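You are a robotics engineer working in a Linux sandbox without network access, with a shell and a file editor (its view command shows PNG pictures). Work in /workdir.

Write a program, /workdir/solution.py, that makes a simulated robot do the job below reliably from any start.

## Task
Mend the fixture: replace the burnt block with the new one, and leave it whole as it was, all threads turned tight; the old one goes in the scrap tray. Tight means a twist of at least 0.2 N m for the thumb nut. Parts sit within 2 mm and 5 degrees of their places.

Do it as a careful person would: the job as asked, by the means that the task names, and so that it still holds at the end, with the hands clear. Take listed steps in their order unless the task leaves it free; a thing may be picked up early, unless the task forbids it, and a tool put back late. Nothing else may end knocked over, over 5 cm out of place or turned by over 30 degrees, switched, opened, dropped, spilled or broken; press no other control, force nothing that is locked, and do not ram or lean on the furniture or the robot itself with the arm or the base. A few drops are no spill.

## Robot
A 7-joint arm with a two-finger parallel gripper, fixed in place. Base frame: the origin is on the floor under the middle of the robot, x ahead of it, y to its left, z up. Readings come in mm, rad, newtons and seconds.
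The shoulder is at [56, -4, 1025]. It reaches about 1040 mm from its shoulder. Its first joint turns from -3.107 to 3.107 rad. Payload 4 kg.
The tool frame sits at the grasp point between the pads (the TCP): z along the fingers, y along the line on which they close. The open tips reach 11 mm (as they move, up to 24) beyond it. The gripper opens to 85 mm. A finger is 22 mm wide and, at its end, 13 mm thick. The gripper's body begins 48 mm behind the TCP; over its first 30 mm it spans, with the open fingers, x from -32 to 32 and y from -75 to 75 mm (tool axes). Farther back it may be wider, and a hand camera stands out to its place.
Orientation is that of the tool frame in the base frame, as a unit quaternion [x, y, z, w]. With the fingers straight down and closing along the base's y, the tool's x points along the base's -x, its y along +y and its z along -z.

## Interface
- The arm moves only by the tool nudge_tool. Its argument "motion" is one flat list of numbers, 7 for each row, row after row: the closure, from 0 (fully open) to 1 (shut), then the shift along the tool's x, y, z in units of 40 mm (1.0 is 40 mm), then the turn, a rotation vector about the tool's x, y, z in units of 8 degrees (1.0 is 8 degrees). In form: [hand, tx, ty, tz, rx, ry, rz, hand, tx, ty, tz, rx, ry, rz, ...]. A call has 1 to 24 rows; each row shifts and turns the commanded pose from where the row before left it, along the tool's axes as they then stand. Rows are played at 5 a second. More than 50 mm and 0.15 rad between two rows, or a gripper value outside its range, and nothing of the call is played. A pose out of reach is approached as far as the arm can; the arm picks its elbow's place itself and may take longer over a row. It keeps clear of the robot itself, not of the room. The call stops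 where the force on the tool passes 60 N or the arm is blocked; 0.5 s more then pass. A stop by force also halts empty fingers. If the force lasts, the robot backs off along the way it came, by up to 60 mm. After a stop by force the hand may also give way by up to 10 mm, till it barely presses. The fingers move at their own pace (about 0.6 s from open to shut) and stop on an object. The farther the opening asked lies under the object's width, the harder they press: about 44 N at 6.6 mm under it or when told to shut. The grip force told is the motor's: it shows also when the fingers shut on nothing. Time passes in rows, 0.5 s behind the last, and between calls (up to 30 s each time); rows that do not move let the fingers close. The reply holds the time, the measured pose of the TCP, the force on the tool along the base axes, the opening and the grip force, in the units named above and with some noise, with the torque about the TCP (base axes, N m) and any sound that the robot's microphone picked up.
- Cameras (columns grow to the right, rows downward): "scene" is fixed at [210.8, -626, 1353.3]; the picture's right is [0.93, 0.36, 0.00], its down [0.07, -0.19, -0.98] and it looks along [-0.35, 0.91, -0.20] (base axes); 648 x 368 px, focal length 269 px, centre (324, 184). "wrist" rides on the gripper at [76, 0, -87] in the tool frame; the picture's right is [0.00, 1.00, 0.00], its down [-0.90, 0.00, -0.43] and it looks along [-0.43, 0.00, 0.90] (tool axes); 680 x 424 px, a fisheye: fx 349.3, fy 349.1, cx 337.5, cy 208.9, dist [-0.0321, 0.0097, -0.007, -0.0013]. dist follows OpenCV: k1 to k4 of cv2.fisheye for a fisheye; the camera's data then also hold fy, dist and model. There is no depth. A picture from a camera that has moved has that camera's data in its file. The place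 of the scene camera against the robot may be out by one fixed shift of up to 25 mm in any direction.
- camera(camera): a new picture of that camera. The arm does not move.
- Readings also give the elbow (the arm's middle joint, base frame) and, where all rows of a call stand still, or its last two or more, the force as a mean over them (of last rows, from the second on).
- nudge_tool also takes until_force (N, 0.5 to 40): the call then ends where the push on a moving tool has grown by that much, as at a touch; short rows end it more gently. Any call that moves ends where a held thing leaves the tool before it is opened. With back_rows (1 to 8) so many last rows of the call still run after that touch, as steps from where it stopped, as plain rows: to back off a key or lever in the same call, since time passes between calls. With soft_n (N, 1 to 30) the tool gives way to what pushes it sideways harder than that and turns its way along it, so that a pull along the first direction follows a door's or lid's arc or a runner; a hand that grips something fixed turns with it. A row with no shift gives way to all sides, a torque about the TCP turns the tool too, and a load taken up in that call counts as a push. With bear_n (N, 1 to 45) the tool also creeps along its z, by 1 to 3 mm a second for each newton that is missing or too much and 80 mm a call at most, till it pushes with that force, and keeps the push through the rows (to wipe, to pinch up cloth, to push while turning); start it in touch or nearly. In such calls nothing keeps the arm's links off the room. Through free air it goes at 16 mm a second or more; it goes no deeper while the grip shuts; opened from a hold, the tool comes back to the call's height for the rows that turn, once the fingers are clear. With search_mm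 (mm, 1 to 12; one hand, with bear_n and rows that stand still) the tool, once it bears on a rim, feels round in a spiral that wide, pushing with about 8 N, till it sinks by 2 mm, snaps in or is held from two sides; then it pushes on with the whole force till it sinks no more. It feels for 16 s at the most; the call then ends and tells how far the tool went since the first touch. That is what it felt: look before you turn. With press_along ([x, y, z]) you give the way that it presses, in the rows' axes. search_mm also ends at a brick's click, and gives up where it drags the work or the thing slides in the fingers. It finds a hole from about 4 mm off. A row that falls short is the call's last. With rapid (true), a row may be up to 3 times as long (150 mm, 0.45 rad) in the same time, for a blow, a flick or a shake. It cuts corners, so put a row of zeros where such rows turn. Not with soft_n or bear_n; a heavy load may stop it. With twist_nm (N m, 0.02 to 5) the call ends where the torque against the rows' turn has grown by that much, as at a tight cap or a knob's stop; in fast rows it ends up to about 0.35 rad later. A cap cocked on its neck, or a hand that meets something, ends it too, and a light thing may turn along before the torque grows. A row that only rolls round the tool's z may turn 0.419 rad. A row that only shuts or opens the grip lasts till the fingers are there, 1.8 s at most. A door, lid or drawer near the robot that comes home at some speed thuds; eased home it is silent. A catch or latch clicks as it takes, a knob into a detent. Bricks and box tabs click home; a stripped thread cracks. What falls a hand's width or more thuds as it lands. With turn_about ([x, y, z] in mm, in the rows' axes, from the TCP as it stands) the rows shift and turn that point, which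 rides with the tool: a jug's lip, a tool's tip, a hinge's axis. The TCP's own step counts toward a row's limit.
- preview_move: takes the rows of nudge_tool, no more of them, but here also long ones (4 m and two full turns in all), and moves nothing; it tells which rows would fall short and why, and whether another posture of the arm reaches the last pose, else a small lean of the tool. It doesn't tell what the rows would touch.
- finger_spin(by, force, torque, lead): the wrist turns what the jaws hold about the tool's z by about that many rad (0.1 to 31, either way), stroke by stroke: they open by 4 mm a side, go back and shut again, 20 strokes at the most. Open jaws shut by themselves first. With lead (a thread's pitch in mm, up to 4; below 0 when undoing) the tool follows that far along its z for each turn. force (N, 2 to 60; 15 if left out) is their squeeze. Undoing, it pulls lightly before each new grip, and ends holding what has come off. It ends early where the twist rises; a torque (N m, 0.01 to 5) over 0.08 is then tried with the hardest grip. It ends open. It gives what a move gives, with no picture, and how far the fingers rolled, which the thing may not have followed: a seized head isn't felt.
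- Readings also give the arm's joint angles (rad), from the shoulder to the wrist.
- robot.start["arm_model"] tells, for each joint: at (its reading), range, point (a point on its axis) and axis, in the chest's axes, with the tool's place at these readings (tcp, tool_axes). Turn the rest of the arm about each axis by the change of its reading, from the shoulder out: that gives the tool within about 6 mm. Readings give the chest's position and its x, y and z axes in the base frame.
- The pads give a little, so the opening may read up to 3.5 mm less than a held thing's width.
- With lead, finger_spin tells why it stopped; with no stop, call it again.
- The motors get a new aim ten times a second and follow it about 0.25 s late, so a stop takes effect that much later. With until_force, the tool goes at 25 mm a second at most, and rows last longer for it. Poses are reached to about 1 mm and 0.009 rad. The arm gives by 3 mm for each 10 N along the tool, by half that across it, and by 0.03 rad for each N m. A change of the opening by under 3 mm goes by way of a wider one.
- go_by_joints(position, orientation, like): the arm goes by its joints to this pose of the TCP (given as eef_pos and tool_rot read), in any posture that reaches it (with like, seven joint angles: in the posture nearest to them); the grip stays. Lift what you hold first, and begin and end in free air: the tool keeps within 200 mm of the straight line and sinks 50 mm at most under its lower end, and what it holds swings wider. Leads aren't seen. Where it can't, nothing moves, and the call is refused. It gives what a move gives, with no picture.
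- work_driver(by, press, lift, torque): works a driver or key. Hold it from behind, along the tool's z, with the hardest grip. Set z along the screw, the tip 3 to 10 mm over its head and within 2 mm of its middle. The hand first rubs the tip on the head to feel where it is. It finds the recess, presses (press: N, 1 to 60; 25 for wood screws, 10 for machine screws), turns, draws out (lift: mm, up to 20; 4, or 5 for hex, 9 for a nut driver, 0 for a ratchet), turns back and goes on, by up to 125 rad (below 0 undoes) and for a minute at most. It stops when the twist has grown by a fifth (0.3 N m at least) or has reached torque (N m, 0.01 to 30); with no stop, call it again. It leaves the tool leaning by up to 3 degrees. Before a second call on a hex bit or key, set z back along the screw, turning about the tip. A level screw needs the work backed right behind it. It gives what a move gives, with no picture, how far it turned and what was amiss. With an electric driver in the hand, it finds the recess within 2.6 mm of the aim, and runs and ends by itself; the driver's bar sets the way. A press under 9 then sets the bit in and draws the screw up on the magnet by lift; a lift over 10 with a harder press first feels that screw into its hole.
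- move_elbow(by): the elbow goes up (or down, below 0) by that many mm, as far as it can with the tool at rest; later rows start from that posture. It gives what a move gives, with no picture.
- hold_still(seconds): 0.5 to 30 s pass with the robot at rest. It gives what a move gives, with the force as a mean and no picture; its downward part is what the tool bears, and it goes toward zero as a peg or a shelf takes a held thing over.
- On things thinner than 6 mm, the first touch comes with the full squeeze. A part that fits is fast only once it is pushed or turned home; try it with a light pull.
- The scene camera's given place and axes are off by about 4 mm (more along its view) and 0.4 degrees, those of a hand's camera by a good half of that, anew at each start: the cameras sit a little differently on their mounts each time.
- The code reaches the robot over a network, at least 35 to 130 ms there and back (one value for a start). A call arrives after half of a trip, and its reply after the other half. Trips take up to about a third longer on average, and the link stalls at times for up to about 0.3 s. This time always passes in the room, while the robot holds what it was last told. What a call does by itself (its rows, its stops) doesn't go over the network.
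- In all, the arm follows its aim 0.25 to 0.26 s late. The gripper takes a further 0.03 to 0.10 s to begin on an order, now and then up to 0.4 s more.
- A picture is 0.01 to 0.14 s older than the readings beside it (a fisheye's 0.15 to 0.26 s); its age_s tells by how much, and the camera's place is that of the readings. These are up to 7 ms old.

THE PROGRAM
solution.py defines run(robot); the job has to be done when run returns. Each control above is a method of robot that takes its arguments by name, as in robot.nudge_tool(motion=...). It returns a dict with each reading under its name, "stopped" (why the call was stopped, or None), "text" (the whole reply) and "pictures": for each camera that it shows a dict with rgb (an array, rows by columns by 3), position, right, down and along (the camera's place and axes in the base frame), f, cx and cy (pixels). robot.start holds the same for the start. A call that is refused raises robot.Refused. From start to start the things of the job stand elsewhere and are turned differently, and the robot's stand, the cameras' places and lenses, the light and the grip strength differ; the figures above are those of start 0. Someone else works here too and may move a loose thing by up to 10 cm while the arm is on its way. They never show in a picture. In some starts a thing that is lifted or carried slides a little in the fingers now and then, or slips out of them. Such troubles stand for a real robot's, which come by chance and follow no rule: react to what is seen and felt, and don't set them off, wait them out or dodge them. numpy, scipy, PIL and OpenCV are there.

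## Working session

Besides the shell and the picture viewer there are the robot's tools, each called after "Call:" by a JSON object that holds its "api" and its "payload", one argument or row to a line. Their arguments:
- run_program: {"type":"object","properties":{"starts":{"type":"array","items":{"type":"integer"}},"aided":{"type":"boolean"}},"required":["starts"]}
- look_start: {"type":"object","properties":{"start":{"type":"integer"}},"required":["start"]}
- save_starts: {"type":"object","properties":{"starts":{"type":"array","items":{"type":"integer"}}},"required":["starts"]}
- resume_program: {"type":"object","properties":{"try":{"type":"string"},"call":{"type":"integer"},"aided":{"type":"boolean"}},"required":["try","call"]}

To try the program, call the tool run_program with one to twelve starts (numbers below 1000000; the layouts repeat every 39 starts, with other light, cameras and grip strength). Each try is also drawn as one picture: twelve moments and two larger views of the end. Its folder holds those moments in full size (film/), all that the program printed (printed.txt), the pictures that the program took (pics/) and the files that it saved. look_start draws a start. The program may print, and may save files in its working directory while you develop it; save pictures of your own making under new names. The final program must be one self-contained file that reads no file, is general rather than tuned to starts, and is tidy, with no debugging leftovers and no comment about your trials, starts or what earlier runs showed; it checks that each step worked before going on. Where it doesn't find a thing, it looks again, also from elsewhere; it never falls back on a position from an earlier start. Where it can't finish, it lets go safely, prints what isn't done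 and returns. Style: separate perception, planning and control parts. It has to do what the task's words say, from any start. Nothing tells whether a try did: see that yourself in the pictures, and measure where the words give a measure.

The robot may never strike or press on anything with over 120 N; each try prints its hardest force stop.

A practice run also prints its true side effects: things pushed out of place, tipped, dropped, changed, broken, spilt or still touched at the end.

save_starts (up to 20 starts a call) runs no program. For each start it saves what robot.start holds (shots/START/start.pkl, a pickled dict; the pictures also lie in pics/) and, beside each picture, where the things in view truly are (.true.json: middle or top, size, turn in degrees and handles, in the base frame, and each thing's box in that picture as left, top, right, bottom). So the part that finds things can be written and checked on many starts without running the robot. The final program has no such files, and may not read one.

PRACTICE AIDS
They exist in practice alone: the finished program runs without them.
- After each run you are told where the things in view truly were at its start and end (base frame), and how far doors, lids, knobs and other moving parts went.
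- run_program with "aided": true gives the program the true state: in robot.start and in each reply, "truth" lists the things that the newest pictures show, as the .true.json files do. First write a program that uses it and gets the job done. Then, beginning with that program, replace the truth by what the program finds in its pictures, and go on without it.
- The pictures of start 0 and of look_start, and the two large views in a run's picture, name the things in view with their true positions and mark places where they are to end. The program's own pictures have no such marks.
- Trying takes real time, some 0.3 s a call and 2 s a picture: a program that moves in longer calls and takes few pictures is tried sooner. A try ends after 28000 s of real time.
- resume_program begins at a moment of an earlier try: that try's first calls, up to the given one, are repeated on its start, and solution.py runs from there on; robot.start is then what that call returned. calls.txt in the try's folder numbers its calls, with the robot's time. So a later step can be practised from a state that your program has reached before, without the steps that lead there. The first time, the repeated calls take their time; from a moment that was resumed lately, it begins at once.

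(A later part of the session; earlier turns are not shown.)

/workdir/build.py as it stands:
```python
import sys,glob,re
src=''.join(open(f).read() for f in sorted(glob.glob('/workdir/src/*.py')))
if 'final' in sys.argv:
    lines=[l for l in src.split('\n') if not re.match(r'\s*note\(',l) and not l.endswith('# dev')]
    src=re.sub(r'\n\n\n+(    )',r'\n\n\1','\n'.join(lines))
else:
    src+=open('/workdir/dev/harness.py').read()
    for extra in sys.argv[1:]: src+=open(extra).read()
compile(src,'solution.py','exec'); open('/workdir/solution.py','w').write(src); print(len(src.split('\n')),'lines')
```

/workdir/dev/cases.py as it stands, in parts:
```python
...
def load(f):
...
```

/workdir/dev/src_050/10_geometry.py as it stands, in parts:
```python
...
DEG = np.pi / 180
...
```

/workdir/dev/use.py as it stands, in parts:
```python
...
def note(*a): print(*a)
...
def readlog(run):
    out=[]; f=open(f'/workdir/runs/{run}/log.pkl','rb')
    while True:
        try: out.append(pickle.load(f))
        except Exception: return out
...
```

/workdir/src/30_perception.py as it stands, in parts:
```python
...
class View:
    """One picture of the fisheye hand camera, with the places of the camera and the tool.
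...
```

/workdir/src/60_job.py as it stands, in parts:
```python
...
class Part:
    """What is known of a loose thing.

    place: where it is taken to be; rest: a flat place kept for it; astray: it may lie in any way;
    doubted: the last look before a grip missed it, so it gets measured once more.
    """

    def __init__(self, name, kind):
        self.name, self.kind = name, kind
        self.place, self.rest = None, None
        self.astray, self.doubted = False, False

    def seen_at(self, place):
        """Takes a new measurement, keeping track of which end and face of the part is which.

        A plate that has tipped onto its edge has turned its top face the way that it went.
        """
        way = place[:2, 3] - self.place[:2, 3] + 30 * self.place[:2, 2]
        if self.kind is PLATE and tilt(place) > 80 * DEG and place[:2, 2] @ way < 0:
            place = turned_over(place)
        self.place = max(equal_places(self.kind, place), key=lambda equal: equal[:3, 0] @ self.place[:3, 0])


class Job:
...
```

```bash
cd /workdir && cat > dev/p_dim.py <<'EOF'

# whole job; on some starts the pictures are made darker and softer, on the others each part is first searched for and pinched
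_job_run = _run
def _run(robot):
    start_rgb = robot.start["pictures"]["wrist"]["rgb"]
    rng = np.random.default_rng(1)
    mean = float(start_rgb.mean())
    mode = MODE(robot, mean)
    note("MODE", mode, mean)
    if "dim" in mode:
        k = 38.0 / mean
        def spoil(rgb):
            x = cv2.GaussianBlur(rgb.astype(np.float32), (0, 0), 0.7) * k
            x += cv2.GaussianBlur(rng.normal(0, 2.0, x.shape).astype(np.float32), (0, 0), 0.6)
            return np.clip(x + 0.5, 0, 255).astype(np.uint8)
        robot.start["pictures"]["wrist"]["rgb"] = spoil(start_rgb)
        init = View.__init__
        def new_init(self, picture, *a):
            init(self, {**picture, "rgb": spoil(picture["rgb"])}, *a)
        View.__init__ = new_init
    if "pinch" in mode:
        find, pick, done = Job.find, Job.pick, set()
        def new_find(self, part):
            if part.name not in done: part.astray = True
            find(self, part)
        def new_pick(self, part):
            global UPRIGHT
            UPRIGHT = -1 if part.name not in done and "block" in part.name else 5 * DEG
            done.add(part.name)
            pick(self, part)
        Job.find, Job.pick = new_find, new_pick
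    _job_run(robot)
def MODE(robot, mean):
    n = int(round(abs(robot.start["eef_pos"][0]) * 10))
    return MODES.get(n, "dim")
MODES = {}
EOF
python3 - <<'EOF'
import pickle
for s in (16,2005,2114,26,2148,2110,2044,18,2038,2129):
    S=pickle.load(open(f'/workdir/shots/{s}/start.pkl','rb')); print(s,int(round(abs(S['eef_pos'][0])*10)),S['pictures']['wrist']['rgb'].mean())
import glob
L=pickle.load(open('/workdir/runs/049_start16/log.pkl','rb'))[2]; print(L['eef_pos'])
EOF
sleep 480; wc -l /tmp/ev_*.txt
```

```text
16 2013 49.17850652053274
2005 4483 81.7359068627451
2114 4311 94.35915302441731
26 4616 87.13834512578616
2148 383 62.50250878653348
2110 408 64.30962587865335
2044 579 67.01206529781724
18 467 68.97398954864966
2038 3837 136.792817008879
2129 3012 125.826492554569
[201.3, 413.4, 1012.8]
  102 /tmp/ev_new.txt
   98 /tmp/ev_old.txt
  200 total
```

```bash
cd /workdir && sleep 560; wc -l /tmp/ev_*.txt; pgrep -f eval_cases | wc -l
```

```text
  209 /tmp/ev_new.txt
  209 /tmp/ev_old.txt
  418 total
0
```

```bash
cd /workdir && python3 - <<'EOF'
import collections
o=open('/tmp/ev_old.txt').read().strip().split('\n'); n=open('/tmp/ev_new.txt').read().strip().split('\n')
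print(collections.Counter((a.split()[0],b.split()[0]) for a,b in zip(o,n)))
for a,b in zip(o,n):
    if a.split()[0]!=b.split()[0] or b.split()[0]=='WRONG': print(a[:170]); print(b[:170]); print()
print('--- NONE with the part near')
for b in n:
    if b.startswith('NONE') and int(b.split(' off ')[1].split()[0])<60: print(b[:170])
import re
print('--- best wrong sureness per kind (old/new)')
for name in ('clamp plate','new block','burnt block','thumb nut'):
    for t in (o,n):
        w=[float(s) for l in t if name in l for e,s in re.findall(r'e(\d+) t\d+ s([\d.]+)',l) if int(e)>12 and int(e)<999]
        g=[max([float(s) for e,s in re.findall(r'e(\d+) t\d+ s([\d.]+)',l) if int(e)<=3] or [9]) for l in t if name in l]
        print(name,'wrong',sorted(w)[-4:],'right',sorted(g)[:5])
EOF
```

```text
Counter({('ok', 'ok'): 200, ('WRONG', 'WRONG'): 4, ('NONE', 'NONE'): 3, ('NONE', 'ok'): 2})
WRONG 5_start2131_0203 burnt block off 39 tilt 103 16s | e27 t106 s0.00 | e2 t115 s0.27 | e3 t115 s0.34 | e4 t115 s0.33
WRONG 5_start2131_0203 burnt block off 39 tilt 103 16s | e34 t109 s0.00 | e3 t115 s0.00 | e3 t115 s0.38 | e3 t115 s0.37

NONE 1_start1009_0257 burnt block off 69 tilt 99 15s | e78 t0 s0.05 | e2 t104 s0.24 | e3 t106 s0.23 | e24 t105 s0.07
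ok 1_start1009_0257 burnt block off 69 tilt 99 15s | e78 t0 s0.05 | e3 t105 s0.30 | e1 t98 s0.43 | e23 t105 s0.00

NONE 027_start75_0778 right thumb nut off 6 tilt 90 6s | e5 t162 s0.19
ok 027_start75_0778 right thumb nut off 6 tilt 90 4s | e1 t89 s0.58

WRONG 027_start75_0745 right thumb nut off 999 tilt -1 5s | e999 t179 s0.73
WRONG 027_start75_0745 right thumb nut off 999 tilt -1 4s | e999 t179 s0.74

WRONG 027_start75_0640 left thumb nut off 999 tilt -1 4s | e999 t2 s0.81
WRONG 027_start75_0640 left thumb nut off 999 tilt -1 4s | e999 t2 s0.82

WRONG 027_start75_0562 new block off 999 tilt -1 4s | e999 t0 s0.76
WRONG 027_start75_0562 new block off 999 tilt -1 4s | e999 t0 s0.76

--- NONE with the part near
NONE 028_start75_0246 left thumb nut off 1 tilt 0 4s | e1 t1 s0.79
--- best wrong sureness per kind (old/new)
clamp plate wrong [] right [0.7, 0.72, 0.72, 0.74, 0.74]
clamp plate wrong [] right [0.71, 0.71, 0.73, 0.74, 0.75]
new block wrong [0.0, 0.0, 0.0, 0.11] right [0.59, 0.63, 0.63, 0.64, 0.67]
new block wrong [0.0, 0.0, 0.0, 0.13] right [0.59, 0.63, 0.63, 0.64, 0.67]
burnt block wrong [0.03, 0.05, 0.07, 0.13] right [0.24, 0.3, 0.31, 0.34, 0.34]
burnt block wrong [0.0, 0.0, 0.05, 0.05] right [0.38, 0.43, 0.44, 0.45, 0.48]
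thumb nut wrong [0.0, 0.0, 0.05, 0.84] right [0.45, 0.51, 0.53, 0.54, 0.54]
thumb nut wrong [0.0, 0.0, 0.04, 0.85] right [0.48, 0.53, 0.54, 0.54, 0.57]
```

```bash
cd /workdir && python3 - <<'EOF'
s=open('dev/p_dim.py').read()
s=s.replace('MODES.get(n, "dim")','MODES.get(n, "pinch")').replace('MODES = {}','MODES = {2013: "dim", 4483: "dim", 4311: "dim", 4616: "dim", 383: "dim", 579: "dim pinch", 3837: "pinch", 3012: "plain"}')
open('dev/p_dim.py','w').write(s)
EOF
python3 build.py dev/p_dim.py
```

```text
1828 lines
```

Call:
{"api": "run_program", "payload": {
  "starts": [482400,16,2005,2114,26,2148,2044,2110,2038,2129],
  "aided": true
}}

```text
start 482400: the program ran to its end; ended at 927 s after 557 calls; force stops 0; side effects: none; picture: runs/051_start482400/film.png
truly, at the start (base frame, mm): new block middle [382.0, 349.0, 763.0], turned -154.0 degrees; clamp plate middle [278.0, 462.0, 795.0], turned -45.0 degrees; thumb nut middle [245.0, 494.0, 807.0], turned -45.0 degrees; thumb nut middle [310.0, 429.0, 807.0], turned -45.0 degrees; burnt block middle [278.0, 462.0, 798.0], turned -45.0 degrees; scrap tray top [514.0, 322.0, 754.0], turned -34.0 degrees
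truly, at the end (base frame, mm): new block middle [278.0, 461.0, 798.0], turned 135.0 degrees; clamp plate middle [278.0, 461.0, 795.0], turned -45.0 degrees; thumb nut middle [245.0, 494.0, 807.0], turned 38.0 degrees; thumb nut middle [310.0, 429.0, 807.0], turned -178.0 degrees; burnt block middle [510.0, 322.0, 767.0], turned -67.0 degrees; scrap tray top [514.0, 322.0, 754.0], turned -34.0 degrees; scrap tray middle [514.0, 322.0, 765.0], turned -34.0 degrees; leaflet middle [85.0, 775.0, 883.0], turned -32.0 degrees
The fixture is mended.

start 16: the program ran to its end; ended at 738 s after 428 calls; force stops 0; side effects: none; picture: runs/051_start16/film.png
truly, at the start (base frame, mm): new block middle [373.0, 497.0, 763.0], turned 13.0 degrees; clamp plate middle [207.0, 532.0, 795.0], turned -45.0 degrees; thumb nut middle [175.0, 565.0, 807.0], turned -45.0 degrees; thumb nut middle [240.0, 500.0, 807.0], turned -45.0 degrees; burnt block middle [207.0, 532.0, 798.0], turned -45.0 degrees; scrap tray top [481.0, 400.0, 754.0], turned -42.0 degrees; scrap tray middle [481.0, 400.0, 765.0], turned -42.0 degrees
truly, at the end (base frame, mm): new block middle [207.0, 533.0, 798.0], turned -45.0 degrees; clamp plate middle [207.0, 533.0, 795.0], turned -45.0 degrees; thumb nut middle [175.0, 565.0, 807.0], turned -166.0 degrees; thumb nut middle [240.0, 500.0, 807.0], turned 169.0 degrees; burnt block middle [480.0, 400.0, 767.0], turned -76.0 degrees; scrap tray top [481.0, 400.0, 754.0], turned -42.0 degrees; scrap tray middle [481.0, 400.0, 765.0], turned -42.0 degrees
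The fixture is mended.

start 2005: the program ran to its end; ended at 877 s after 482 calls; force stops 0; side effects: none; picture: runs/051_start2005/film.png
truly, at the start (base frame, mm): new block middle [373.0, 497.0, 763.0], turned 13.0 degrees; clamp plate middle [207.0, 532.0, 795.0], turned -45.0 degrees; thumb nut middle [175.0, 565.0, 807.0], turned -45.0 degrees; thumb nut middle [240.0, 500.0, 807.0], turned -45.0 degrees; burnt block middle [207.0, 532.0, 798.0], turned -45.0 degrees; scrap tray top [481.0, 400.0, 754.0], turned -42.0 degrees; scrap tray middle [481.0, 400.0, 765.0], turned -42.0 degrees
truly, at the end (base frame, mm): new block middle [207.0, 533.0, 798.0], turned -45.0 degrees; clamp plate middle [207.0, 533.0, 795.0], turned -45.0 degrees; thumb nut middle [175.0, 565.0, 807.0], turned 43.0 degrees; thumb nut middle [240.0, 500.0, 807.0], turned 170.0 degrees; burnt block middle [481.0, 398.0, 767.0], turned -76.0 degrees; scrap tray top [481.0, 400.0, 754.0], turned -42.0 degrees; scrap tray middle [481.0, 400.0, 765.0], turned -42.0 degrees
The fixture is mended.

start 2114: the program ran to its end; ended at 875 s after 464 calls; force stops 0; side effects: none; picture: runs/051_start2114/film.png
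truly, at the start (base frame, mm): new block middle [478.0, 590.0, 763.0], turned -61.0 degrees; clamp plate middle [278.0, 603.0, 795.0], turned -45.0 degrees; thumb nut middle [245.0, 636.0, 807.0], turned -45.0 degrees; thumb nut middle [310.0, 571.0, 807.0], turned -45.0 degrees; burnt block middle [278.0, 603.0, 798.0], turned -45.0 degrees; scrap tray top [568.0, 430.0, 754.0], turned -27.0 degrees; scrap tray middle [568.0, 430.0, 765.0], turned -27.0 degrees
truly, at the end (base frame, mm): new block middle [278.0, 603.0, 798.0], turned -45.0 degrees; clamp plate middle [278.0, 604.0, 795.0], turned -45.0 degrees; thumb nut middle [245.0, 636.0, 807.0], turned 36.0 degrees; thumb nut middle [310.0, 571.0, 807.0], turned 173.0 degrees; burnt block middle [567.0, 431.0, 767.0], turned -75.0 degrees; scrap tray top [568.0, 430.0, 754.0], turned -27.0 degrees; scrap tray middle [568.0, 430.0, 765.0], turned -27.0 degrees
The fixture is mended.

start 26: the program ran to its end; ended at 736 s after 431 calls; force stops 0; side effects: none; picture: runs/051_start26/film.png
truly, at the start (base frame, mm): new block middle [342.0, 454.0, 763.0], turned 114.0 degrees; clamp plate middle [207.0, 532.0, 795.0], turned -45.0 degrees; thumb nut middle [175.0, 565.0, 807.0], turned -45.0 degrees; thumb nut middle [240.0, 500.0, 807.0], turned -45.0 degrees; burnt block middle [207.0, 532.0, 798.0], turned -45.0 degrees; scrap tray top [466.0, 323.0, 754.0], turned -44.0 degrees; scrap tray middle [466.0, 323.0, 765.0], turned -44.0 degrees
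truly, at the end (base frame, mm): new block middle [207.0, 532.0, 798.0], turned 135.0 degrees; clamp plate middle [207.0, 533.0, 795.0], turned -45.0 degrees; thumb nut middle [175.0, 565.0, 807.0], turned 44.0 degrees; thumb nut middle [240.0, 500.0, 807.0], turned 173.0 degrees; burnt block middle [467.0, 325.0, 767.0], turned -81.0 degrees; scrap tray top [466.0, 323.0, 754.0], turned -44.0 degrees; scrap tray middle [466.0, 323.0, 765.0], turned -44.0 degrees
The fixture is mended.

start 2148: the program ran to its end; ended at 735 s after 451 calls; force stops 0; side effects: none; picture: runs/051_start2148/film.png
truly, at the start (base frame, mm): new block middle [500.0, 404.0, 763.0], turned -20.0 degrees; clamp plate middle [313.0, 497.0, 795.0], turned -45.0 degrees; thumb nut middle [281.0, 530.0, 807.0], turned -45.0 degrees; thumb nut middle [346.0, 465.0, 807.0], turned -45.0 degrees; burnt block middle [313.0, 497.0, 798.0], turned -45.0 degrees; scrap tray top [633.0, 339.0, 754.0], turned -33.0 degrees
truly, at the end (base frame, mm): new block middle [313.0, 497.0, 798.0], turned -45.0 degrees; clamp plate middle [313.0, 497.0, 795.0], turned -45.0 degrees; thumb nut middle [281.0, 530.0, 807.0], turned 35.0 degrees; thumb nut middle [346.0, 465.0, 807.0], turned -166.0 degrees; burnt block middle [631.0, 340.0, 767.0], turned -77.0 degrees; scrap tray top [633.0, 339.0, 754.0], turned -33.0 degrees; scrap tray middle [633.0, 339.0, 765.0], turned -33.0 degrees
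The fixture is mended.

start 2044: the program ran to its end; ended at 943 s after 553 calls; force stops 0; side effects: none; picture: runs/051_start2044/film.png
truly, at the start (base frame, mm): new block middle [373.0, 497.0, 763.0], turned 13.0 degrees; clamp plate middle [207.0, 532.0, 795.0], turned -45.0 degrees; thumb nut middle [240.0, 500.0, 807.0], turned -45.0 degrees; burnt block middle [207.0, 532.0, 798.0], turned -45.0 degrees; scrap tray top [481.0, 400.0, 754.0], turned -42.0 degrees
truly, at the end (base frame, mm): new block middle [207.0, 532.0, 798.0], turned -45.0 degrees; clamp plate middle [207.0, 533.0, 795.0], turned -46.0 degrees; thumb nut middle [175.0, 565.0, 807.0], turned 39.0 degrees; thumb nut middle [240.0, 500.0, 807.0], turned 171.0 degrees; burnt block middle [476.0, 399.0, 767.0], turned -75.0 degrees; scrap tray top [481.0, 400.0, 754.0], turned -42.0 degrees; scrap tray middle [481.0, 400.0, 765.0], turned -42.0 degrees
The fixture is mended.

start 2110: the program ran to its end; ended at 942 s after 542 calls; force stops 0; side effects: none; picture: runs/051_start2110/film.png
truly, at the start (base frame, mm): new block middle [383.0, 442.0, 763.0], turned -27.0 degrees; clamp plate middle [278.0, 532.0, 795.0], turned -45.0 degrees; thumb nut middle [245.0, 565.0, 807.0], turned -45.0 degrees; thumb nut middle [310.0, 500.0, 807.0], turned -45.0 degrees; burnt block middle [278.0, 532.0, 798.0], turned -45.0 degrees; scrap tray top [531.0, 333.0, 754.0], turned -29.0 degrees
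truly, at the end (base frame, mm): new block middle [278.0, 532.0, 798.0], turned -45.0 degrees; clamp plate middle [278.0, 533.0, 795.0], turned -45.0 degrees; thumb nut middle [245.0, 565.0, 807.0], turned 33.0 degrees; thumb nut middle [310.0, 500.0, 807.0], turned 174.0 degrees; burnt block middle [527.0, 333.0, 767.0], turned -75.0 degrees; scrap tray top [531.0, 333.0, 754.0], turned -29.0 degrees; scrap tray middle [531.0, 333.0, 765.0], turned -29.0 degrees
The fixture is mended.

start 2038: the program ran to its end; ended at 978 s after 509 calls; force stops 0; side effects: none; picture: runs/051_start2038/film.png
truly, at the start (base frame, mm): new block middle [370.0, 539.0, 763.0], turned 18.0 degrees; clamp plate middle [243.0, 639.0, 795.0], turned -45.0 degrees; thumb nut middle [210.0, 671.0, 807.0], turned -45.0 degrees; thumb nut middle [275.0, 606.0, 807.0], turned -45.0 degrees; burnt block middle [243.0, 639.0, 798.0], turned -45.0 degrees; scrap tray top [535.0, 481.0, 754.0], turned -35.0 degrees; scrap tray middle [535.0, 481.0, 765.0], turned -35.0 degrees
truly, at the end (base frame, mm): new block middle [242.0, 639.0, 798.0], turned -45.0 degrees; clamp plate middle [242.0, 639.0, 795.0], turned -45.0 degrees; thumb nut middle [210.0, 671.0, 807.0], turned -164.0 degrees; thumb nut middle [275.0, 606.0, 807.0], turned 173.0 degrees; burnt block middle [529.0, 481.0, 767.0], turned -68.0 degrees; scrap tray top [535.0, 481.0, 754.0], turned -35.0 degrees; scrap tray middle [535.0, 481.0, 765.0], turned -35.0 degrees; leaflet middle [61.0, 958.0, 883.0], turned -37.0 degrees
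The fixture is mended.

start 2129: the program ran to its end; ended at 789 s after 473 calls; force stops 0; side effects: none; picture: runs/051_start2129/film.png
truly, at the start (base frame, mm): new block middle [399.0, 444.0, 763.0], turned -84.0 degrees; clamp plate middle [278.0, 532.0, 795.0], turned -45.0 degrees; thumb nut middle [245.0, 565.0, 807.0], turned -45.0 degrees; thumb nut middle [310.0, 500.0, 807.0], turned -45.0 degrees; burnt block middle [278.0, 532.0, 798.0], turned -45.0 degrees; scrap tray top [538.0, 413.0, 754.0], turned -38.0 degrees; scrap tray middle [538.0, 413.0, 765.0], turned -38.0 degrees
truly, at the end (base frame, mm): new block middle [278.0, 532.0, 798.0], turned -45.0 degrees; clamp plate middle [278.0, 532.0, 795.0], turned -45.0 degrees; thumb nut middle [245.0, 565.0, 807.0], turned 29.0 degrees; thumb nut middle [310.0, 500.0, 807.0], turned 169.0 degrees; burnt block middle [535.0, 414.0, 767.0], turned -72.0 degrees; scrap tray top [538.0, 413.0, 754.0], turned -38.0 degrees; scrap tray middle [538.0, 413.0, 765.0], turned -38.0 degrees
The fixture is mended.
```

```bash
cd /workdir && for d in runs/051_*; do echo "== $d $(grep MODE $d/notes.txt | cut -c1-40) $(grep calibrated $d/notes.txt | awk '{print $3}' | tr '\n' ' ')"; grep -E "MISHAP|NO ROOM|TROUBLE|felt|KEYS|STOPPED" $d/notes.txt | cut -c1-110; grep -E "last look|final|orange|in the tray" $d/notes.txt | sed -E 's/^\[[0-9]+\] //; s/\(.*//; s/last look //; s/thumb nut/n/; s/clamp plate/p/; s/ block//' | cut -c1-32 | tr '\n' ';'; echo; done
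```

```text
== runs/051_start16 [0] MODE dim 49.17 0.96 
[202] MISHAP the part left the fingers t: 351.9 | eef_pos: [374.5, 498.2, 851.1] | tool_rot: [-0.109, 0.994, 0
p 0.87 0.28;burnt 0.63 0.24;in the tray 930.30;new 0.87 0.14;p 0.86 0.36;left n 0.76 0.28;right n 0.73 0.34;in the tray 945.76;final p 0.97 ;final left n 0.87 ;final right n 0.78 ;orange [1.0, 1.0];
== runs/051_start2005 [0] MODE dim 81.74 0.98 
[273] KEYS {'the tool went since the first touch': [-1.0, 0.6, -7.9]}
[273] STOPPED stopped in row 2: it sank and bears again, or is held from two sides; the commanded pose is now 
[273] felt (-0.8,0.4,6.2 yaw 0.0 tilt 0.5 ends 0) [0.9, -0.4, 0.4]
[305] KEYS {'the tool went since the first touch': [-0.3, -0.9, -5.3]}
[305] STOPPED stopped in row 2: it sank and bears again, or is held from two sides; the commanded pose is now 
[305] felt (-45.9,-0.5,19.9 yaw 130.0 tilt 0.3 ends 0) [-0.1, 0.5, 0.7]
p 0.86 0.08;burnt 0.70 0.26;in the tray 961.01;new 0.87 0.17;p 0.91 0.18;left n 0.68 0.27;right n 0.77 0.13;in the tray 940.18;final p 0.94 ;final left n 0.79 ;final right n 0.72 ;orange [1.0, 1.0];
== runs/051_start2038 [0] MODE pinch 136.79 0.99 
[197] MISHAP the burnt block had to be laid out first t: 423.5 | eef_pos: [529.0, 480.8, 829.7] | tool_rot: [0
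[237] MISHAP the new block had to be laid out first t: 488.3 | eef_pos: [382.3, 549.0, 823.9] | tool_rot: [0.8
p 0.92 0.33;in the tray 1025.05;new 0.92 0.29;p 0.94 0.05;left n 0.79 0.29;right n 0.91 0.42;in the tray 975.10;final p 0.98 ;final left n 0.85 ;final right n 0.82 ;orange [1.0, 1.0];
== runs/051_start2044 [0] MODE dim pinch 67.01 0.98 
[215] MISHAP the burnt block had to be laid out first t: 392.1 | eef_pos: [476.1, 399.5, 829.2] | tool_rot: [0
[254] MISHAP the new block had to be laid out first t: 451.6 | eef_pos: [359.7, 491.2, 826.4] | tool_rot: [0.9
[314] KEYS {'the tool went since the first touch': [0.4, -0.4, -8.2]}
[317] felt (-0.5,-0.1,6.0 yaw -0.9 tilt 2.2 ends -2) [-2.6, 1.0, 3.3]
p 0.89 0.09;in the tray 973.38;new 0.94 0.27;p 0.92 0.07;left n 0.82 0.27;right n 0.87 0.11;in the tray 955.69;final p 0.97 ;final left n 0.80 ;final right n 0.87 ;orange [1.0, 1.0];
== runs/051_start2110 [0] MODE pinch 64.31 0.99 
[200] MISHAP the burnt block had to be laid out first t: 385.4 | eef_pos: [525.7, 332.6, 831.9] | tool_rot: [0
[235] MISHAP the new block had to be laid out first t: 442.3 | eef_pos: [396.2, 450.1, 826.5] | tool_rot: [0.8
[279] KEYS {'the tool went since the first touch': [-0.1, -1.4, 0.4]}
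[279] STOPPED stopped in row 2: it sank and bears again, or is held from two sides; the commanded pose is now 
[279] felt (0.7,-0.4,0.2 yaw -179.4 tilt 0.8 ends 0) [0.0, 0.8, -0.4]
p 0.91 0.29;in the tray 1000.67;new 0.98 0.54;p 0.91 0.11;left n 0.90 0.32;right n 0.96 0.09;in the tray 996.83;final p 0.99 ;final left n 0.87 ;final right n 0.81 ;orange [1.0, 1.0];
== runs/051_start2114 [0] MODE dim 94.36 0.97 
[170] MISHAP the burnt block is no longer under the hand t: 360.0 | eef_pos: [277.4, 602.6, 840.6] | tool_rot:
[231] KEYS {'the tool went since the first touch': [0.1, -0.5, -0.2]}
[233] felt (0.5,0.2,0.2 yaw 179.7 tilt 0.7 ends -0) [1.9, -0.4, 2.6]
[269] KEYS {'the tool went since the first touch': [0.6, 0.5, -8.0]}
[269] STOPPED stopped in row 2: it sank and bears again, or is held from two sides; the commanded pose is now 
[269] felt (-0.2,0.6,5.9 yaw 0.1 tilt 0.7 ends -1) [0.4, -0.1, 0.1]
p 0.84 0.28;burnt 0.54 0.26;burnt 0.57 0.33;in the tray 930.75;new 0.89 0.35;p 0.89 0.16;left n 0.82 0.23;right n 0.80 0.22;in the tray 928.98;final p 0.98 ;final left n 0.81 ;final right n 0.75 ;orange [1.0, 1.0];
== runs/051_start2129 [0] MODE plain 125.83 0.98 
[226] KEYS {'the tool went since the first touch': [0.2, 0.2, 0.0]}
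[228] felt (0.6,-0.3,-0.9 yaw -179.3 tilt 0.5 ends -1) [-0.7, -0.2, 3.5]
p 0.95 0.17;burnt 0.93 0.08;in the tray 968.93;new 0.98 0.17;p 0.91 0.08;left n 0.83 0.05;right n 0.87 0.17;in the tray 976.42;final p 1.00 ;final left n 0.89 ;final right n 0.89 ;orange [1.0, 1.0];
== runs/051_start2148 [0] MODE dim 62.50 0.99 
[219] KEYS {'the tool went since the first touch': [-0.4, -1.7, -5.1]}
[219] STOPPED stopped in row 2: it sank and bears again, or is held from two sides; the commanded pose is now 
[219] felt (0.3,-0.0,-0.0 yaw 179.8 tilt 1.0 ends -1) [-0.4, 0.8, 1.5]
p 0.88 0.39;burnt 0.78 0.40;in the tray 995.32;new 0.95 0.08;p 0.95 0.21;left n 0.84 0.26;right n 0.86 0.21;in the tray 990.95;final p 0.90 ;final left n 0.86 ;final right n 0.89 ;orange [1.0, 1.0];
== runs/051_start26 [0] MODE dim 87.13 0.98 
[164] MISHAP the burnt block is no longer under the hand t: 305.7 | eef_pos: [207.7, 532.8, 840.0] | tool_rot:
[275] KEYS {'the tool went since the first touch': [0.0, -0.6, -5.1]}
[275] STOPPED stopped in row 2: it sank and bears again, or is held from two sides; the commanded pose is now 
[275] felt (-45.9,-0.9,19.3 yaw 140.4 tilt 0.1 ends -0) [1.0, 0.2, 0.8]
p 0.82 0.29;burnt 0.52 0.43;burnt 0.56 0.54;in the tray 953.61;new 0.84 0.36;p 0.86 0.41;left n 0.73 0.14;right n 0.69 0.56;in the tray 909.13;final p 0.97 ;final left n 0.82 ;final right n 0.75 ;orange [1.0, 1.0];
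== runs/051_start482400 [0] MODE pinch 76.24 0.97 
[220] MISHAP the burnt block had to be laid out first t: 390.4 | eef_pos: [511.0, 322.8, 828.3] | tool_rot: [0
[258] MISHAP the new block had to be laid out first t: 449.5 | eef_pos: [394.2, 358.5, 822.7] | tool_rot: [0.8
p 0.91 0.29;in the tray 988.22;new 0.91 0.28;p 0.90 0.17;left n 0.83 0.26;right n 0.84 0.12;in the tray 988.32;final p 0.99 ;final left n 0.82 ;final right n 0.78 ;orange [1.0, 1.0];
```

```bash
cd /workdir && rm -f /tmp/samples.pkl && rm -rf dev/src_051 && cp -r src dev/src_051 && python3 build.py && python3 - <<'EOF'
import random,os,re,json
used={int(d.split('start')[1]) for d in os.listdir('/workdir/runs')}|{int(d) for d in os.listdir('/workdir/shots') if d.isdigit()}
random.seed(20261222); pool=[]
while len(pool)<180:
    s=random.randrange(3000,1000000)
    if s not in used and s not in pool: pool.append(s)
json.dump(pool,open('/workdir/dev/pool.json','w'))
for i in range(0,60,12): print(pool[i:i+12])
EOF
cat > dev/brief.sh <<'EOF'
for d in /workdir/runs/$1_*; do echo "== $(basename $d) cal $(grep calibrated $d/notes.txt | awk '{print $3}' | tr '\n' ' ') felt $(grep -c '] felt' $d/notes.txt) examined $(grep -c '] examined' $d/notes.txt) minlast $(grep 'last look' $d/notes.txt | awk '{print $(NF-1)}' | sort -n | head -1) minfinal $(grep '] final' $d/notes.txt | sed -E 's/.* ([01]\.[0-9]+) \(.*/\1/' | sort -n | head -1)"; grep -E "MISHAP|NO ROOM|TROUBLE" $d/notes.txt | cut -c1-120; done
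EOF
```

```text
1792 lines
[520890, 965439, 201914, 98441, 545638, 228440, 503608, 548229, 575048, 162486, 677134, 405906]
[103184, 889310, 697864, 175822, 359768, 863721, 637971, 814124, 173977, 693114, 506490, 245119]
[735288, 100842, 884422, 50794, 453075, 844166, 106883, 244312, 647791, 186902, 981568, 126430]
[771755, 861876, 167271, 691111, 794359, 682345, 502315, 875860, 916606, 786386, 936818, 336942]
[894265, 911861, 283919, 782412, 894295, 937886, 113451, 80216, 664166, 34351, 596247, 808645]
```

Call:
{"api": "run_program", "payload": {
  "starts": [520890,965439,201914,98441,545638,228440,503608,548229,575048,162486,677134,405906],
  "aided": true
}}

```text
start 520890: the program ran to its end; ended at 798 s after 465 calls; force stops 0; side effects: none; picture: runs/052_start520890/film.png
truly, at the start (base frame, mm): new block middle [214.0, 492.0, 763.0], turned 145.0 degrees; clamp plate middle [136.0, 603.0, 795.0], turned -45.0 degrees; thumb nut middle [104.0, 636.0, 807.0], turned -45.0 degrees; thumb nut middle [169.0, 571.0, 807.0], turned -45.0 degrees; burnt block middle [136.0, 603.0, 798.0], turned -45.0 degrees; scrap tray top [373.0, 469.0, 754.0], turned -56.0 degrees; scrap tray middle [373.0, 469.0, 765.0], turned -56.0 degrees
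truly, at the end (base frame, mm): new block middle [136.0, 603.0, 798.0], turned 135.0 degrees; clamp plate middle [136.0, 603.0, 795.0], turned -45.0 degrees; thumb nut middle [104.0, 636.0, 807.0], turned -167.0 degrees; thumb nut middle [169.0, 571.0, 807.0], turned 176.0 degrees; burnt block middle [372.0, 470.0, 767.0], turned -71.0 degrees; scrap tray top [373.0, 469.0, 754.0], turned -56.0 degrees; scrap tray middle [373.0, 469.0, 765.0], turned -56.0 degrees
The fixture is mended.

start 965439: the program ran to its end; ended at 818 s after 439 calls; force stops 0; side effects: none; picture: runs/052_start965439/film.png
truly, at the start (base frame, mm): new block middle [477.0, 487.0, 763.0], turned 35.0 degrees; clamp plate middle [313.0, 568.0, 795.0], turned -45.0 degrees; thumb nut middle [281.0, 600.0, 807.0], turned -45.0 degrees; thumb nut middle [346.0, 535.0, 807.0], turned -45.0 degrees; burnt block middle [313.0, 568.0, 798.0], turned -45.0 degrees; scrap tray top [582.0, 377.0, 754.0], turned -26.0 degrees; scrap tray middle [582.0, 377.0, 765.0], turned -26.0 degrees
truly, at the end (base frame, mm): new block middle [313.0, 568.0, 798.0], turned 135.0 degrees; clamp plate middle [313.0, 568.0, 795.0], turned -45.0 degrees; thumb nut middle [281.0, 600.0, 807.0], turned 40.0 degrees; thumb nut middle [346.0, 535.0, 807.0], turned 171.0 degrees; burnt block middle [581.0, 377.0, 767.0], turned -75.0 degrees; scrap tray top [582.0, 377.0, 754.0], turned -26.0 degrees; scrap tray middle [582.0, 377.0, 765.0], turned -26.0 degrees
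The fixture is mended.

start 201914: the program ran to its end; ended at 823 s after 462 calls; force stops 0; side effects: none; picture: runs/052_start201914/film.png
truly, at the start (base frame, mm): new block middle [413.0, 580.0, 763.0], turned -36.0 degrees; clamp plate middle [243.0, 639.0, 795.0], turned -45.0 degrees; thumb nut middle [210.0, 671.0, 807.0], turned -45.0 degrees; thumb nut middle [275.0, 606.0, 807.0], turned -45.0 degrees; burnt block middle [243.0, 639.0, 798.0], turned -45.0 degrees; scrap tray top [486.0, 464.0, 754.0], turned -42.0 degrees; scrap tray middle [486.0, 464.0, 765.0], turned -42.0 degrees
truly, at the end (base frame, mm): new block middle [242.0, 638.0, 798.0], turned -45.0 degrees; clamp plate middle [242.0, 639.0, 795.0], turned -45.0 degrees; thumb nut middle [210.0, 671.0, 807.0], turned -176.0 degrees; thumb nut middle [275.0, 606.0, 807.0], turned 169.0 degrees; scrap tray middle [486.0, 464.0, 765.0], turned -42.0 degrees
The fixture is mended.

start 98441: the program ran to its end; ended at 812 s after 473 calls; force stops 0; side effects: none; picture: runs/052_start98441/film.png
truly, at the start (base frame, mm): new block middle [448.0, 596.0, 763.0], turned -71.0 degrees; clamp plate middle [278.0, 603.0, 795.0], turned -45.0 degrees; thumb nut middle [245.0, 636.0, 807.0], turned -45.0 degrees; thumb nut middle [310.0, 571.0, 807.0], turned -45.0 degrees; burnt block middle [278.0, 603.0, 798.0], turned -45.0 degrees; scrap tray top [568.0, 490.0, 754.0], turned -61.0 degrees; scrap tray middle [568.0, 490.0, 765.0], turned -61.0 degrees
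truly, at the end (base frame, mm): new block middle [278.0, 604.0, 798.0], turned -45.0 degrees; clamp plate middle [278.0, 604.0, 795.0], turned -45.0 degrees; thumb nut middle [245.0, 636.0, 807.0], turned 35.0 degrees; thumb nut middle [310.0, 571.0, 807.0], turned 171.0 degrees; burnt block middle [569.0, 491.0, 767.0], turned -71.0 degrees; scrap tray top [568.0, 490.0, 754.0], turned -61.0 degrees; scrap tray middle [568.0, 490.0, 765.0], turned -61.0 degrees
The fixture is mended.

start 545638: the program ran to its end; ended at 870 s after 482 calls; force stops 0; side effects: none; picture: runs/052_start545638/film.png
truly, at the start (base frame, mm): new block middle [473.0, 544.0, 763.0], turned -155.0 degrees; clamp plate middle [278.0, 532.0, 795.0], turned -45.0 degrees; thumb nut middle [245.0, 565.0, 807.0], turned -45.0 degrees; thumb nut middle [310.0, 500.0, 807.0], turned -45.0 degrees; burnt block middle [278.0, 532.0, 798.0], turned -45.0 degrees; scrap tray top [511.0, 412.0, 754.0], turned -56.0 degrees; scrap tray middle [511.0, 412.0, 765.0], turned -56.0 degrees
truly, at the end (base frame, mm): new block middle [278.0, 532.0, 798.0], turned 135.0 degrees; clamp plate middle [277.0, 532.0, 795.0], turned -45.0 degrees; thumb nut middle [245.0, 565.0, 807.0], turned -175.0 degrees; thumb nut middle [310.0, 500.0, 807.0], turned 170.0 degrees; burnt block middle [510.0, 410.0, 767.0], turned -70.0 degrees; scrap tray top [511.0, 412.0, 754.0], turned -56.0 degrees; scrap tray middle [511.0, 412.0, 765.0], turned -56.0 degrees
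The fixture is mended.

start 228440: the program ran to its end; ended at 798 s after 491 calls; force stops 0; side effects: none; picture: runs/052_start228440/film.png
truly, at the start (base frame, mm): new block middle [209.0, 429.0, 763.0], turned 167.0 degrees; clamp plate middle [136.0, 532.0, 795.0], turned -45.0 degrees; thumb nut middle [104.0, 565.0, 807.0], turned -45.0 degrees; thumb nut middle [169.0, 500.0, 807.0], turned -45.0 degrees; burnt block middle [136.0, 532.0, 798.0], turned -45.0 degrees; scrap tray top [444.0, 380.0, 754.0], turned -48.0 degrees; scrap tray middle [444.0, 380.0, 765.0], turned -48.0 degrees
truly, at the end (base frame, mm): new block middle [136.0, 532.0, 798.0], turned 135.0 degrees; clamp plate middle [136.0, 532.0, 795.0], turned -45.0 degrees; thumb nut middle [104.0, 565.0, 807.0], turned -172.0 degrees; thumb nut middle [169.0, 500.0, 807.0], turned 177.0 degrees; burnt block middle [444.0, 382.0, 767.0], turned -82.0 degrees; scrap tray top [445.0, 380.0, 754.0], turned -48.0 degrees; scrap tray middle [445.0, 380.0, 765.0], turned -48.0 degrees
The fixture is mended.

start 503608: the program ran to its end; ended at 775 s after 451 calls; force stops 0; side effects: none; picture: runs/052_start503608/film.png
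truly, at the start (base frame, mm): new block middle [384.0, 529.0, 763.0], turned -113.0 degrees; clamp plate middle [207.0, 532.0, 795.0], turned -45.0 degrees; thumb nut middle [175.0, 565.0, 807.0], turned -45.0 degrees; thumb nut middle [240.0, 500.0, 807.0], turned -45.0 degrees; burnt block middle [207.0, 532.0, 798.0], turned -45.0 degrees; scrap tray top [442.0, 359.0, 754.0], turned -71.0 degrees; scrap tray middle [442.0, 359.0, 765.0], turned -71.0 degrees
truly, at the end (base frame, mm): new block middle [207.0, 532.0, 798.0], turned -45.0 degrees; clamp plate middle [207.0, 532.0, 795.0], turned -45.0 degrees; thumb nut middle [175.0, 565.0, 807.0], turned 39.0 degrees; thumb nut middle [240.0, 500.0, 807.0], turned 169.0 degrees; burnt block middle [442.0, 360.0, 767.0], turned -75.0 degrees; scrap tray top [442.0, 359.0, 754.0], turned -71.0 degrees; scrap tray middle [442.0, 359.0, 765.0], turned -71.0 degrees; leaflet middle [8.0, 870.0, 883.0], turned -35.0 degrees
The fixture is mended.

start 548229: the program ran to its end; ended at 798 s after 469 calls; force stops 0; side effects: none; picture: runs/052_start548229/film.png
truly, at the start (base frame, mm): new block middle [214.0, 492.0, 763.0], turned 145.0 degrees; clamp plate middle [136.0, 603.0, 795.0], turned -45.0 degrees; thumb nut middle [104.0, 636.0, 807.0], turned -45.0 degrees; thumb nut middle [169.0, 571.0, 807.0], turned -45.0 degrees; burnt block middle [136.0, 603.0, 798.0], turned -45.0 degrees; scrap tray top [373.0, 469.0, 754.0], turned -56.0 degrees
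truly, at the end (base frame, mm): new block middle [137.0, 603.0, 798.0], turned 135.0 degrees; clamp plate middle [137.0, 603.0, 795.0], turned -45.0 degrees; thumb nut middle [104.0, 636.0, 807.0], turned -170.0 degrees; thumb nut middle [169.0, 571.0, 807.0], turned -179.0 degrees; burnt block middle [370.0, 472.0, 767.0], turned -71.0 degrees; scrap tray top [373.0, 469.0, 754.0], turned -56.0 degrees; scrap tray middle [373.0, 469.0, 765.0], turned -56.0 degrees
The fixture is mended.

start 575048: the program ran to its end; ended at 832 s after 483 calls; force stops 0; side effects: none; picture: runs/052_start575048/film.png
truly, at the start (base frame, mm): new block middle [105.0, 768.0, 763.0], turned -94.0 degrees; clamp plate middle [136.0, 603.0, 795.0], turned -45.0 degrees; thumb nut middle [104.0, 636.0, 807.0], turned -45.0 degrees; thumb nut middle [169.0, 571.0, 807.0], turned -45.0 degrees; burnt block middle [136.0, 603.0, 798.0], turned -45.0 degrees; scrap tray top [342.0, 490.0, 754.0], turned -42.0 degrees; scrap tray middle [342.0, 490.0, 765.0], turned -42.0 degrees
truly, at the end (base frame, mm): new block middle [136.0, 603.0, 798.0], turned -45.0 degrees; clamp plate middle [136.0, 603.0, 795.0], turned -45.0 degrees; thumb nut middle [104.0, 636.0, 807.0], turned -168.0 degrees; thumb nut middle [169.0, 571.0, 807.0], turned 176.0 degrees; burnt block middle [339.0, 490.0, 767.0], turned -68.0 degrees; scrap tray top [342.0, 490.0, 754.0], turned -42.0 degrees; scrap tray middle [342.0, 490.0, 765.0], turned -42.0 degrees
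The fixture is mended.

start 162486: the program ran to its end; ended at 832 s after 487 calls; force stops 0; side effects: none; picture: runs/052_start162486/film.png
truly, at the start (base frame, mm): new block middle [124.0, 476.0, 763.0], turned -60.0 degrees; clamp plate middle [101.0, 568.0, 795.0], turned -45.0 degrees; thumb nut middle [69.0, 600.0, 807.0], turned -45.0 degrees; thumb nut middle [134.0, 535.0, 807.0], turned -45.0 degrees; burnt block middle [101.0, 568.0, 798.0], turned -45.0 degrees; scrap tray top [301.0, 443.0, 754.0], turned -132.0 degrees; scrap tray middle [301.0, 443.0, 765.0], turned -132.0 degrees
truly, at the end (base frame, mm): new block middle [101.0, 568.0, 798.0], turned -45.0 degrees; clamp plate middle [102.0, 568.0, 795.0], turned -45.0 degrees; thumb nut middle [69.0, 600.0, 807.0], turned -173.0 degrees; thumb nut middle [134.0, 535.0, 807.0], turned 180.0 degrees; burnt block middle [300.0, 442.0, 767.0], turned -69.0 degrees; scrap tray top [301.0, 443.0, 754.0], turned -132.0 degrees; scrap tray middle [301.0, 443.0, 765.0], turned -132.0 degrees
The fixture is mended.

start 677134: the program ran to its end; ended at 791 s after 476 calls; force stops 0; side effects: none; picture: runs/052_start677134/film.png
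truly, at the start (base frame, mm): new block middle [373.0, 497.0, 763.0], turned 13.0 degrees; clamp plate middle [207.0, 532.0, 795.0], turned -45.0 degrees; thumb nut middle [175.0, 565.0, 807.0], turned -45.0 degrees; thumb nut middle [240.0, 500.0, 807.0], turned -45.0 degrees; burnt block middle [207.0, 532.0, 798.0], turned -45.0 degrees; scrap tray top [481.0, 400.0, 754.0], turned -42.0 degrees; scrap tray middle [481.0, 400.0, 765.0], turned -42.0 degrees
truly, at the end (base frame, mm): new block middle [207.0, 532.0, 798.0], turned -45.0 degrees; clamp plate middle [207.0, 532.0, 795.0], turned -45.0 degrees; thumb nut middle [175.0, 565.0, 807.0], turned 47.0 degrees; thumb nut middle [240.0, 500.0, 807.0], turned 165.0 degrees; burnt block middle [481.0, 400.0, 767.0], turned -76.0 degrees; scrap tray top [481.0, 400.0, 754.0], turned -42.0 degrees; scrap tray middle [481.0, 400.0, 765.0], turned -42.0 degrees
The fixture is mended.

start 405906: the program ran to its end; ended at 821 s after 463 calls; force stops 0; side effects: none; picture: runs/052_start405906/film.png
truly, at the start (base frame, mm): new block middle [477.0, 487.0, 763.0], turned 35.0 degrees; clamp plate middle [313.0, 568.0, 795.0], turned -45.0 degrees; thumb nut middle [281.0, 600.0, 807.0], turned -45.0 degrees; thumb nut middle [346.0, 535.0, 807.0], turned -45.0 degrees; scrap tray top [582.0, 377.0, 754.0], turned -26.0 degrees
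truly, at the end (base frame, mm): new block middle [313.0, 568.0, 798.0], turned 135.0 degrees; clamp plate middle [313.0, 567.0, 795.0], turned -45.0 degrees; thumb nut middle [281.0, 600.0, 807.0], turned 31.0 degrees; thumb nut middle [346.0, 535.0, 807.0], turned 174.0 degrees; burnt block middle [581.0, 379.0, 767.0], turned -75.0 degrees; scrap tray top [582.0, 377.0, 754.0], turned -26.0 degrees; scrap tray middle [582.0, 377.0, 765.0], turned -26.0 degrees
The fixture is mended.
```

```bash
cd /workdir && bash dev/brief.sh 052
```

```text
== 052_start162486 cal 0.99  felt 2 examined 0 minlast 0.86 minfinal 0.88
== 052_start201914 cal 0.99  felt 1 examined 0 minlast 0.82 minfinal 0.87
== 052_start228440 cal 0.98  felt 1 examined 0 minlast 0.85 minfinal 0.83
== 052_start405906 cal 0.98  felt 1 examined 1 minlast 0.83 minfinal 0.80
[240] MISHAP the part left the fingers t: 411.4 | eef_pos: [348.7, 604.0, 844.5] | tool_rot: [0.381, 0.924, -0.002, -0.0
== 052_start503608 cal 0.99  felt 1 examined 0 minlast 0.85 minfinal 0.90
== 052_start520890 cal 0.99  felt 0 examined 0 minlast 0.91 minfinal 0.88
== 052_start545638 cal 0.97  felt 2 examined 0 minlast 0.90 minfinal 0.85
== 052_start548229 cal 0.98  felt 1 examined 0 minlast 0.78 minfinal 0.72
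== 052_start575048 cal 0.99  felt 2 examined 0 minlast 0.87 minfinal 0.86
== 052_start677134 cal 0.99  felt 3 examined 0 minlast 0.83 minfinal 0.85
== 052_start965439 cal 0.99  felt 0 examined 0 minlast 0.86 minfinal 0.86
[122] MISHAP the part left the fingers t: 298.6 | eef_pos: [345.4, 535.3, 847.9] | tool_rot: [-0.147, 0.989, 0.0, 0.002]
== 052_start98441 cal 0.99  felt 0 examined 0 minlast 0.85 minfinal 0.87
```

```bash
cd /workdir && python3 - <<'EOF'
exec(open('/workdir/dev/use.py').read())
L=readlog('052_start201914')
for i,(n,k,r) in list(enumerate(L))[-40:]:
    for t in r.get('truth',[]) if n=='camera' else []:
        if t['name'] in('burnt block','scrap tray'): print(i,t['name'],t.get('centre'),t.get('tilt'))
EOF
grep -A14 "MISHAP" runs/052_start965439/notes.txt | cut -c1-170 | head -20; grep -A12 "MISHAP" runs/052_start405906/notes.txt | cut -c1-170
```

```text
454 burnt block [487.0, 463.0, 767.0] 0
454 scrap tray None None
454 scrap tray [486.0, 464.0, 765.0] 0
458 burnt block [487.0, 463.0, 767.0] 0
458 scrap tray None None
458 scrap tray [486.0, 464.0, 765.0] 0
461 burnt block [487.0, 463.0, 767.0] 0
461 scrap tray None None
461 scrap tray [486.0, 464.0, 765.0] 0
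[122] MISHAP the part left the fingers t: 298.6 | eef_pos: [345.4, 535.3, 847.9] | tool_rot: [-0.147, 0.989, 0.0, 0.002] | wrist_force: [0.1, 0.1, 0.0] | moment: [-0.02, 
[128] grip right thumb nut [ 0.77 -0.04 26.9 ] [ 0.49 -0.04 -0.55] [ 0.06 -0.1   0.  ]
[129] hover (36.0,89.1,3.0 yaw -89.9 tilt 0.2 ends -0) [-0.5, -0.2, 0.3]
[132] grip right thumb nut [ 1.24  0.21 26.89] [ 0.47  0.25 -0.02] [0.05 0.16 0.  ]
[132] lowered (36.0,89.1,0.9 yaw -89.9 tilt 0.3 ends 0) [-0.2, -0.7, 0.0]
[136] spot right thumb nut as expected 0.89 (36.0,89.4,0.1 yaw -89.9 tilt 0.0 ends -0)
[136] STEP take off the clamp plate 311.70
[140] spot clamp plate as expected 0.90 (0.2,-0.4,5.9 yaw 0.1 tilt 0.0 ends 0)
[140] spot left thumb nut as expected 0.93 (-37.3,90.9,0.2 yaw 140.2 tilt 0.0 ends -0)
[140] spot right thumb nut [(0.0, '(36.0,89.4,0.1 yaw -89.9 tilt 0.0 ends -0)'), (0.0, '(36.0,90.1,-0.0 yaw 44.8 tilt 0.0 ends -0)')]
[145] last look clamp plate 0.96 0.93
[148] pick clamp plate (-0.1,0.1,25.1 yaw 179.8 tilt 179.8 ends -0) 36.30 37.20
[154] grip clamp plate [ 0.14 -0.26 19.  ] [ 0.37 -0.26 -0.11] [-0.02 -0.21 -0.03]
[155] hover (-0.0,49.3,9.6 yaw -0.1 tilt 0.1 ends 0) [-0.1, 0.3, -0.5]
[158] grip clamp plate [-0.23 -0.33 19.08] [-0.37 -0.07  0.07] [ 0.    0.02 -0.06]
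[240] MISHAP the part left the fingers t: 411.4 | eef_pos: [348.7, 604.0, 844.5] | tool_rot: [0.381, 0.924, -0.002, -0.001] | wrist_force: [0.5, 0.4, -0.6] | moment: [-0.
[256] spot left thumb nut as expected 1.00 (-36.2,91.3,0.3 yaw 129.9 tilt 0.0 ends 0)
[256] spot left thumb nut as expected 0.80 (-36.4,91.5,0.3 yaw 129.9 tilt 0.0 ends -0)
[256] spot left thumb nut as expected 0.98 (-36.4,90.9,0.3 yaw 129.9 tilt 0.0 ends -0)
[256] spot left thumb nut as expected 0.97 (-36.4,91.2,0.3 yaw 129.9 tilt 0.1 ends 0)
[256] spot right thumb nut as expected 0.97 (36.0,90.4,0.1 yaw -90.1 tilt 0.0 ends 0)
[256] spot right thumb nut [(0.69, '(36.0,90.2,0.2 yaw -90.1 tilt 0.0 ends 0)'), (0.72, '(36.0,90.3,0.1 yaw 45.1 tilt 0.0 ends 0)')]
[256] spot right thumb nut as expected 0.80 (36.1,89.8,0.1 yaw -90.1 tilt 0.0 ends 0)
[256] spot right thumb nut as expected 0.99 (35.9,90.3,0.1 yaw -90.1 tilt 0.0 ends 0)
[256] examined clamp plate (1.0,50.2,41.1 yaw 0.3 tilt 0.3 ends 0) (0.1,47.3,7.7 yaw -0.3 tilt 0.5 ends 0) 0.76
[261] last look clamp plate 0.96 0.19
[264] pick clamp plate (0.1,48.0,25.3 yaw 0.1 tilt 179.9 ends -0) 36.10 36.30
[270] grip clamp plate [-0.35 -0.2  18.23] [-0.41 -0.2   0.56] [-0.03 -0.33  0.14]
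```

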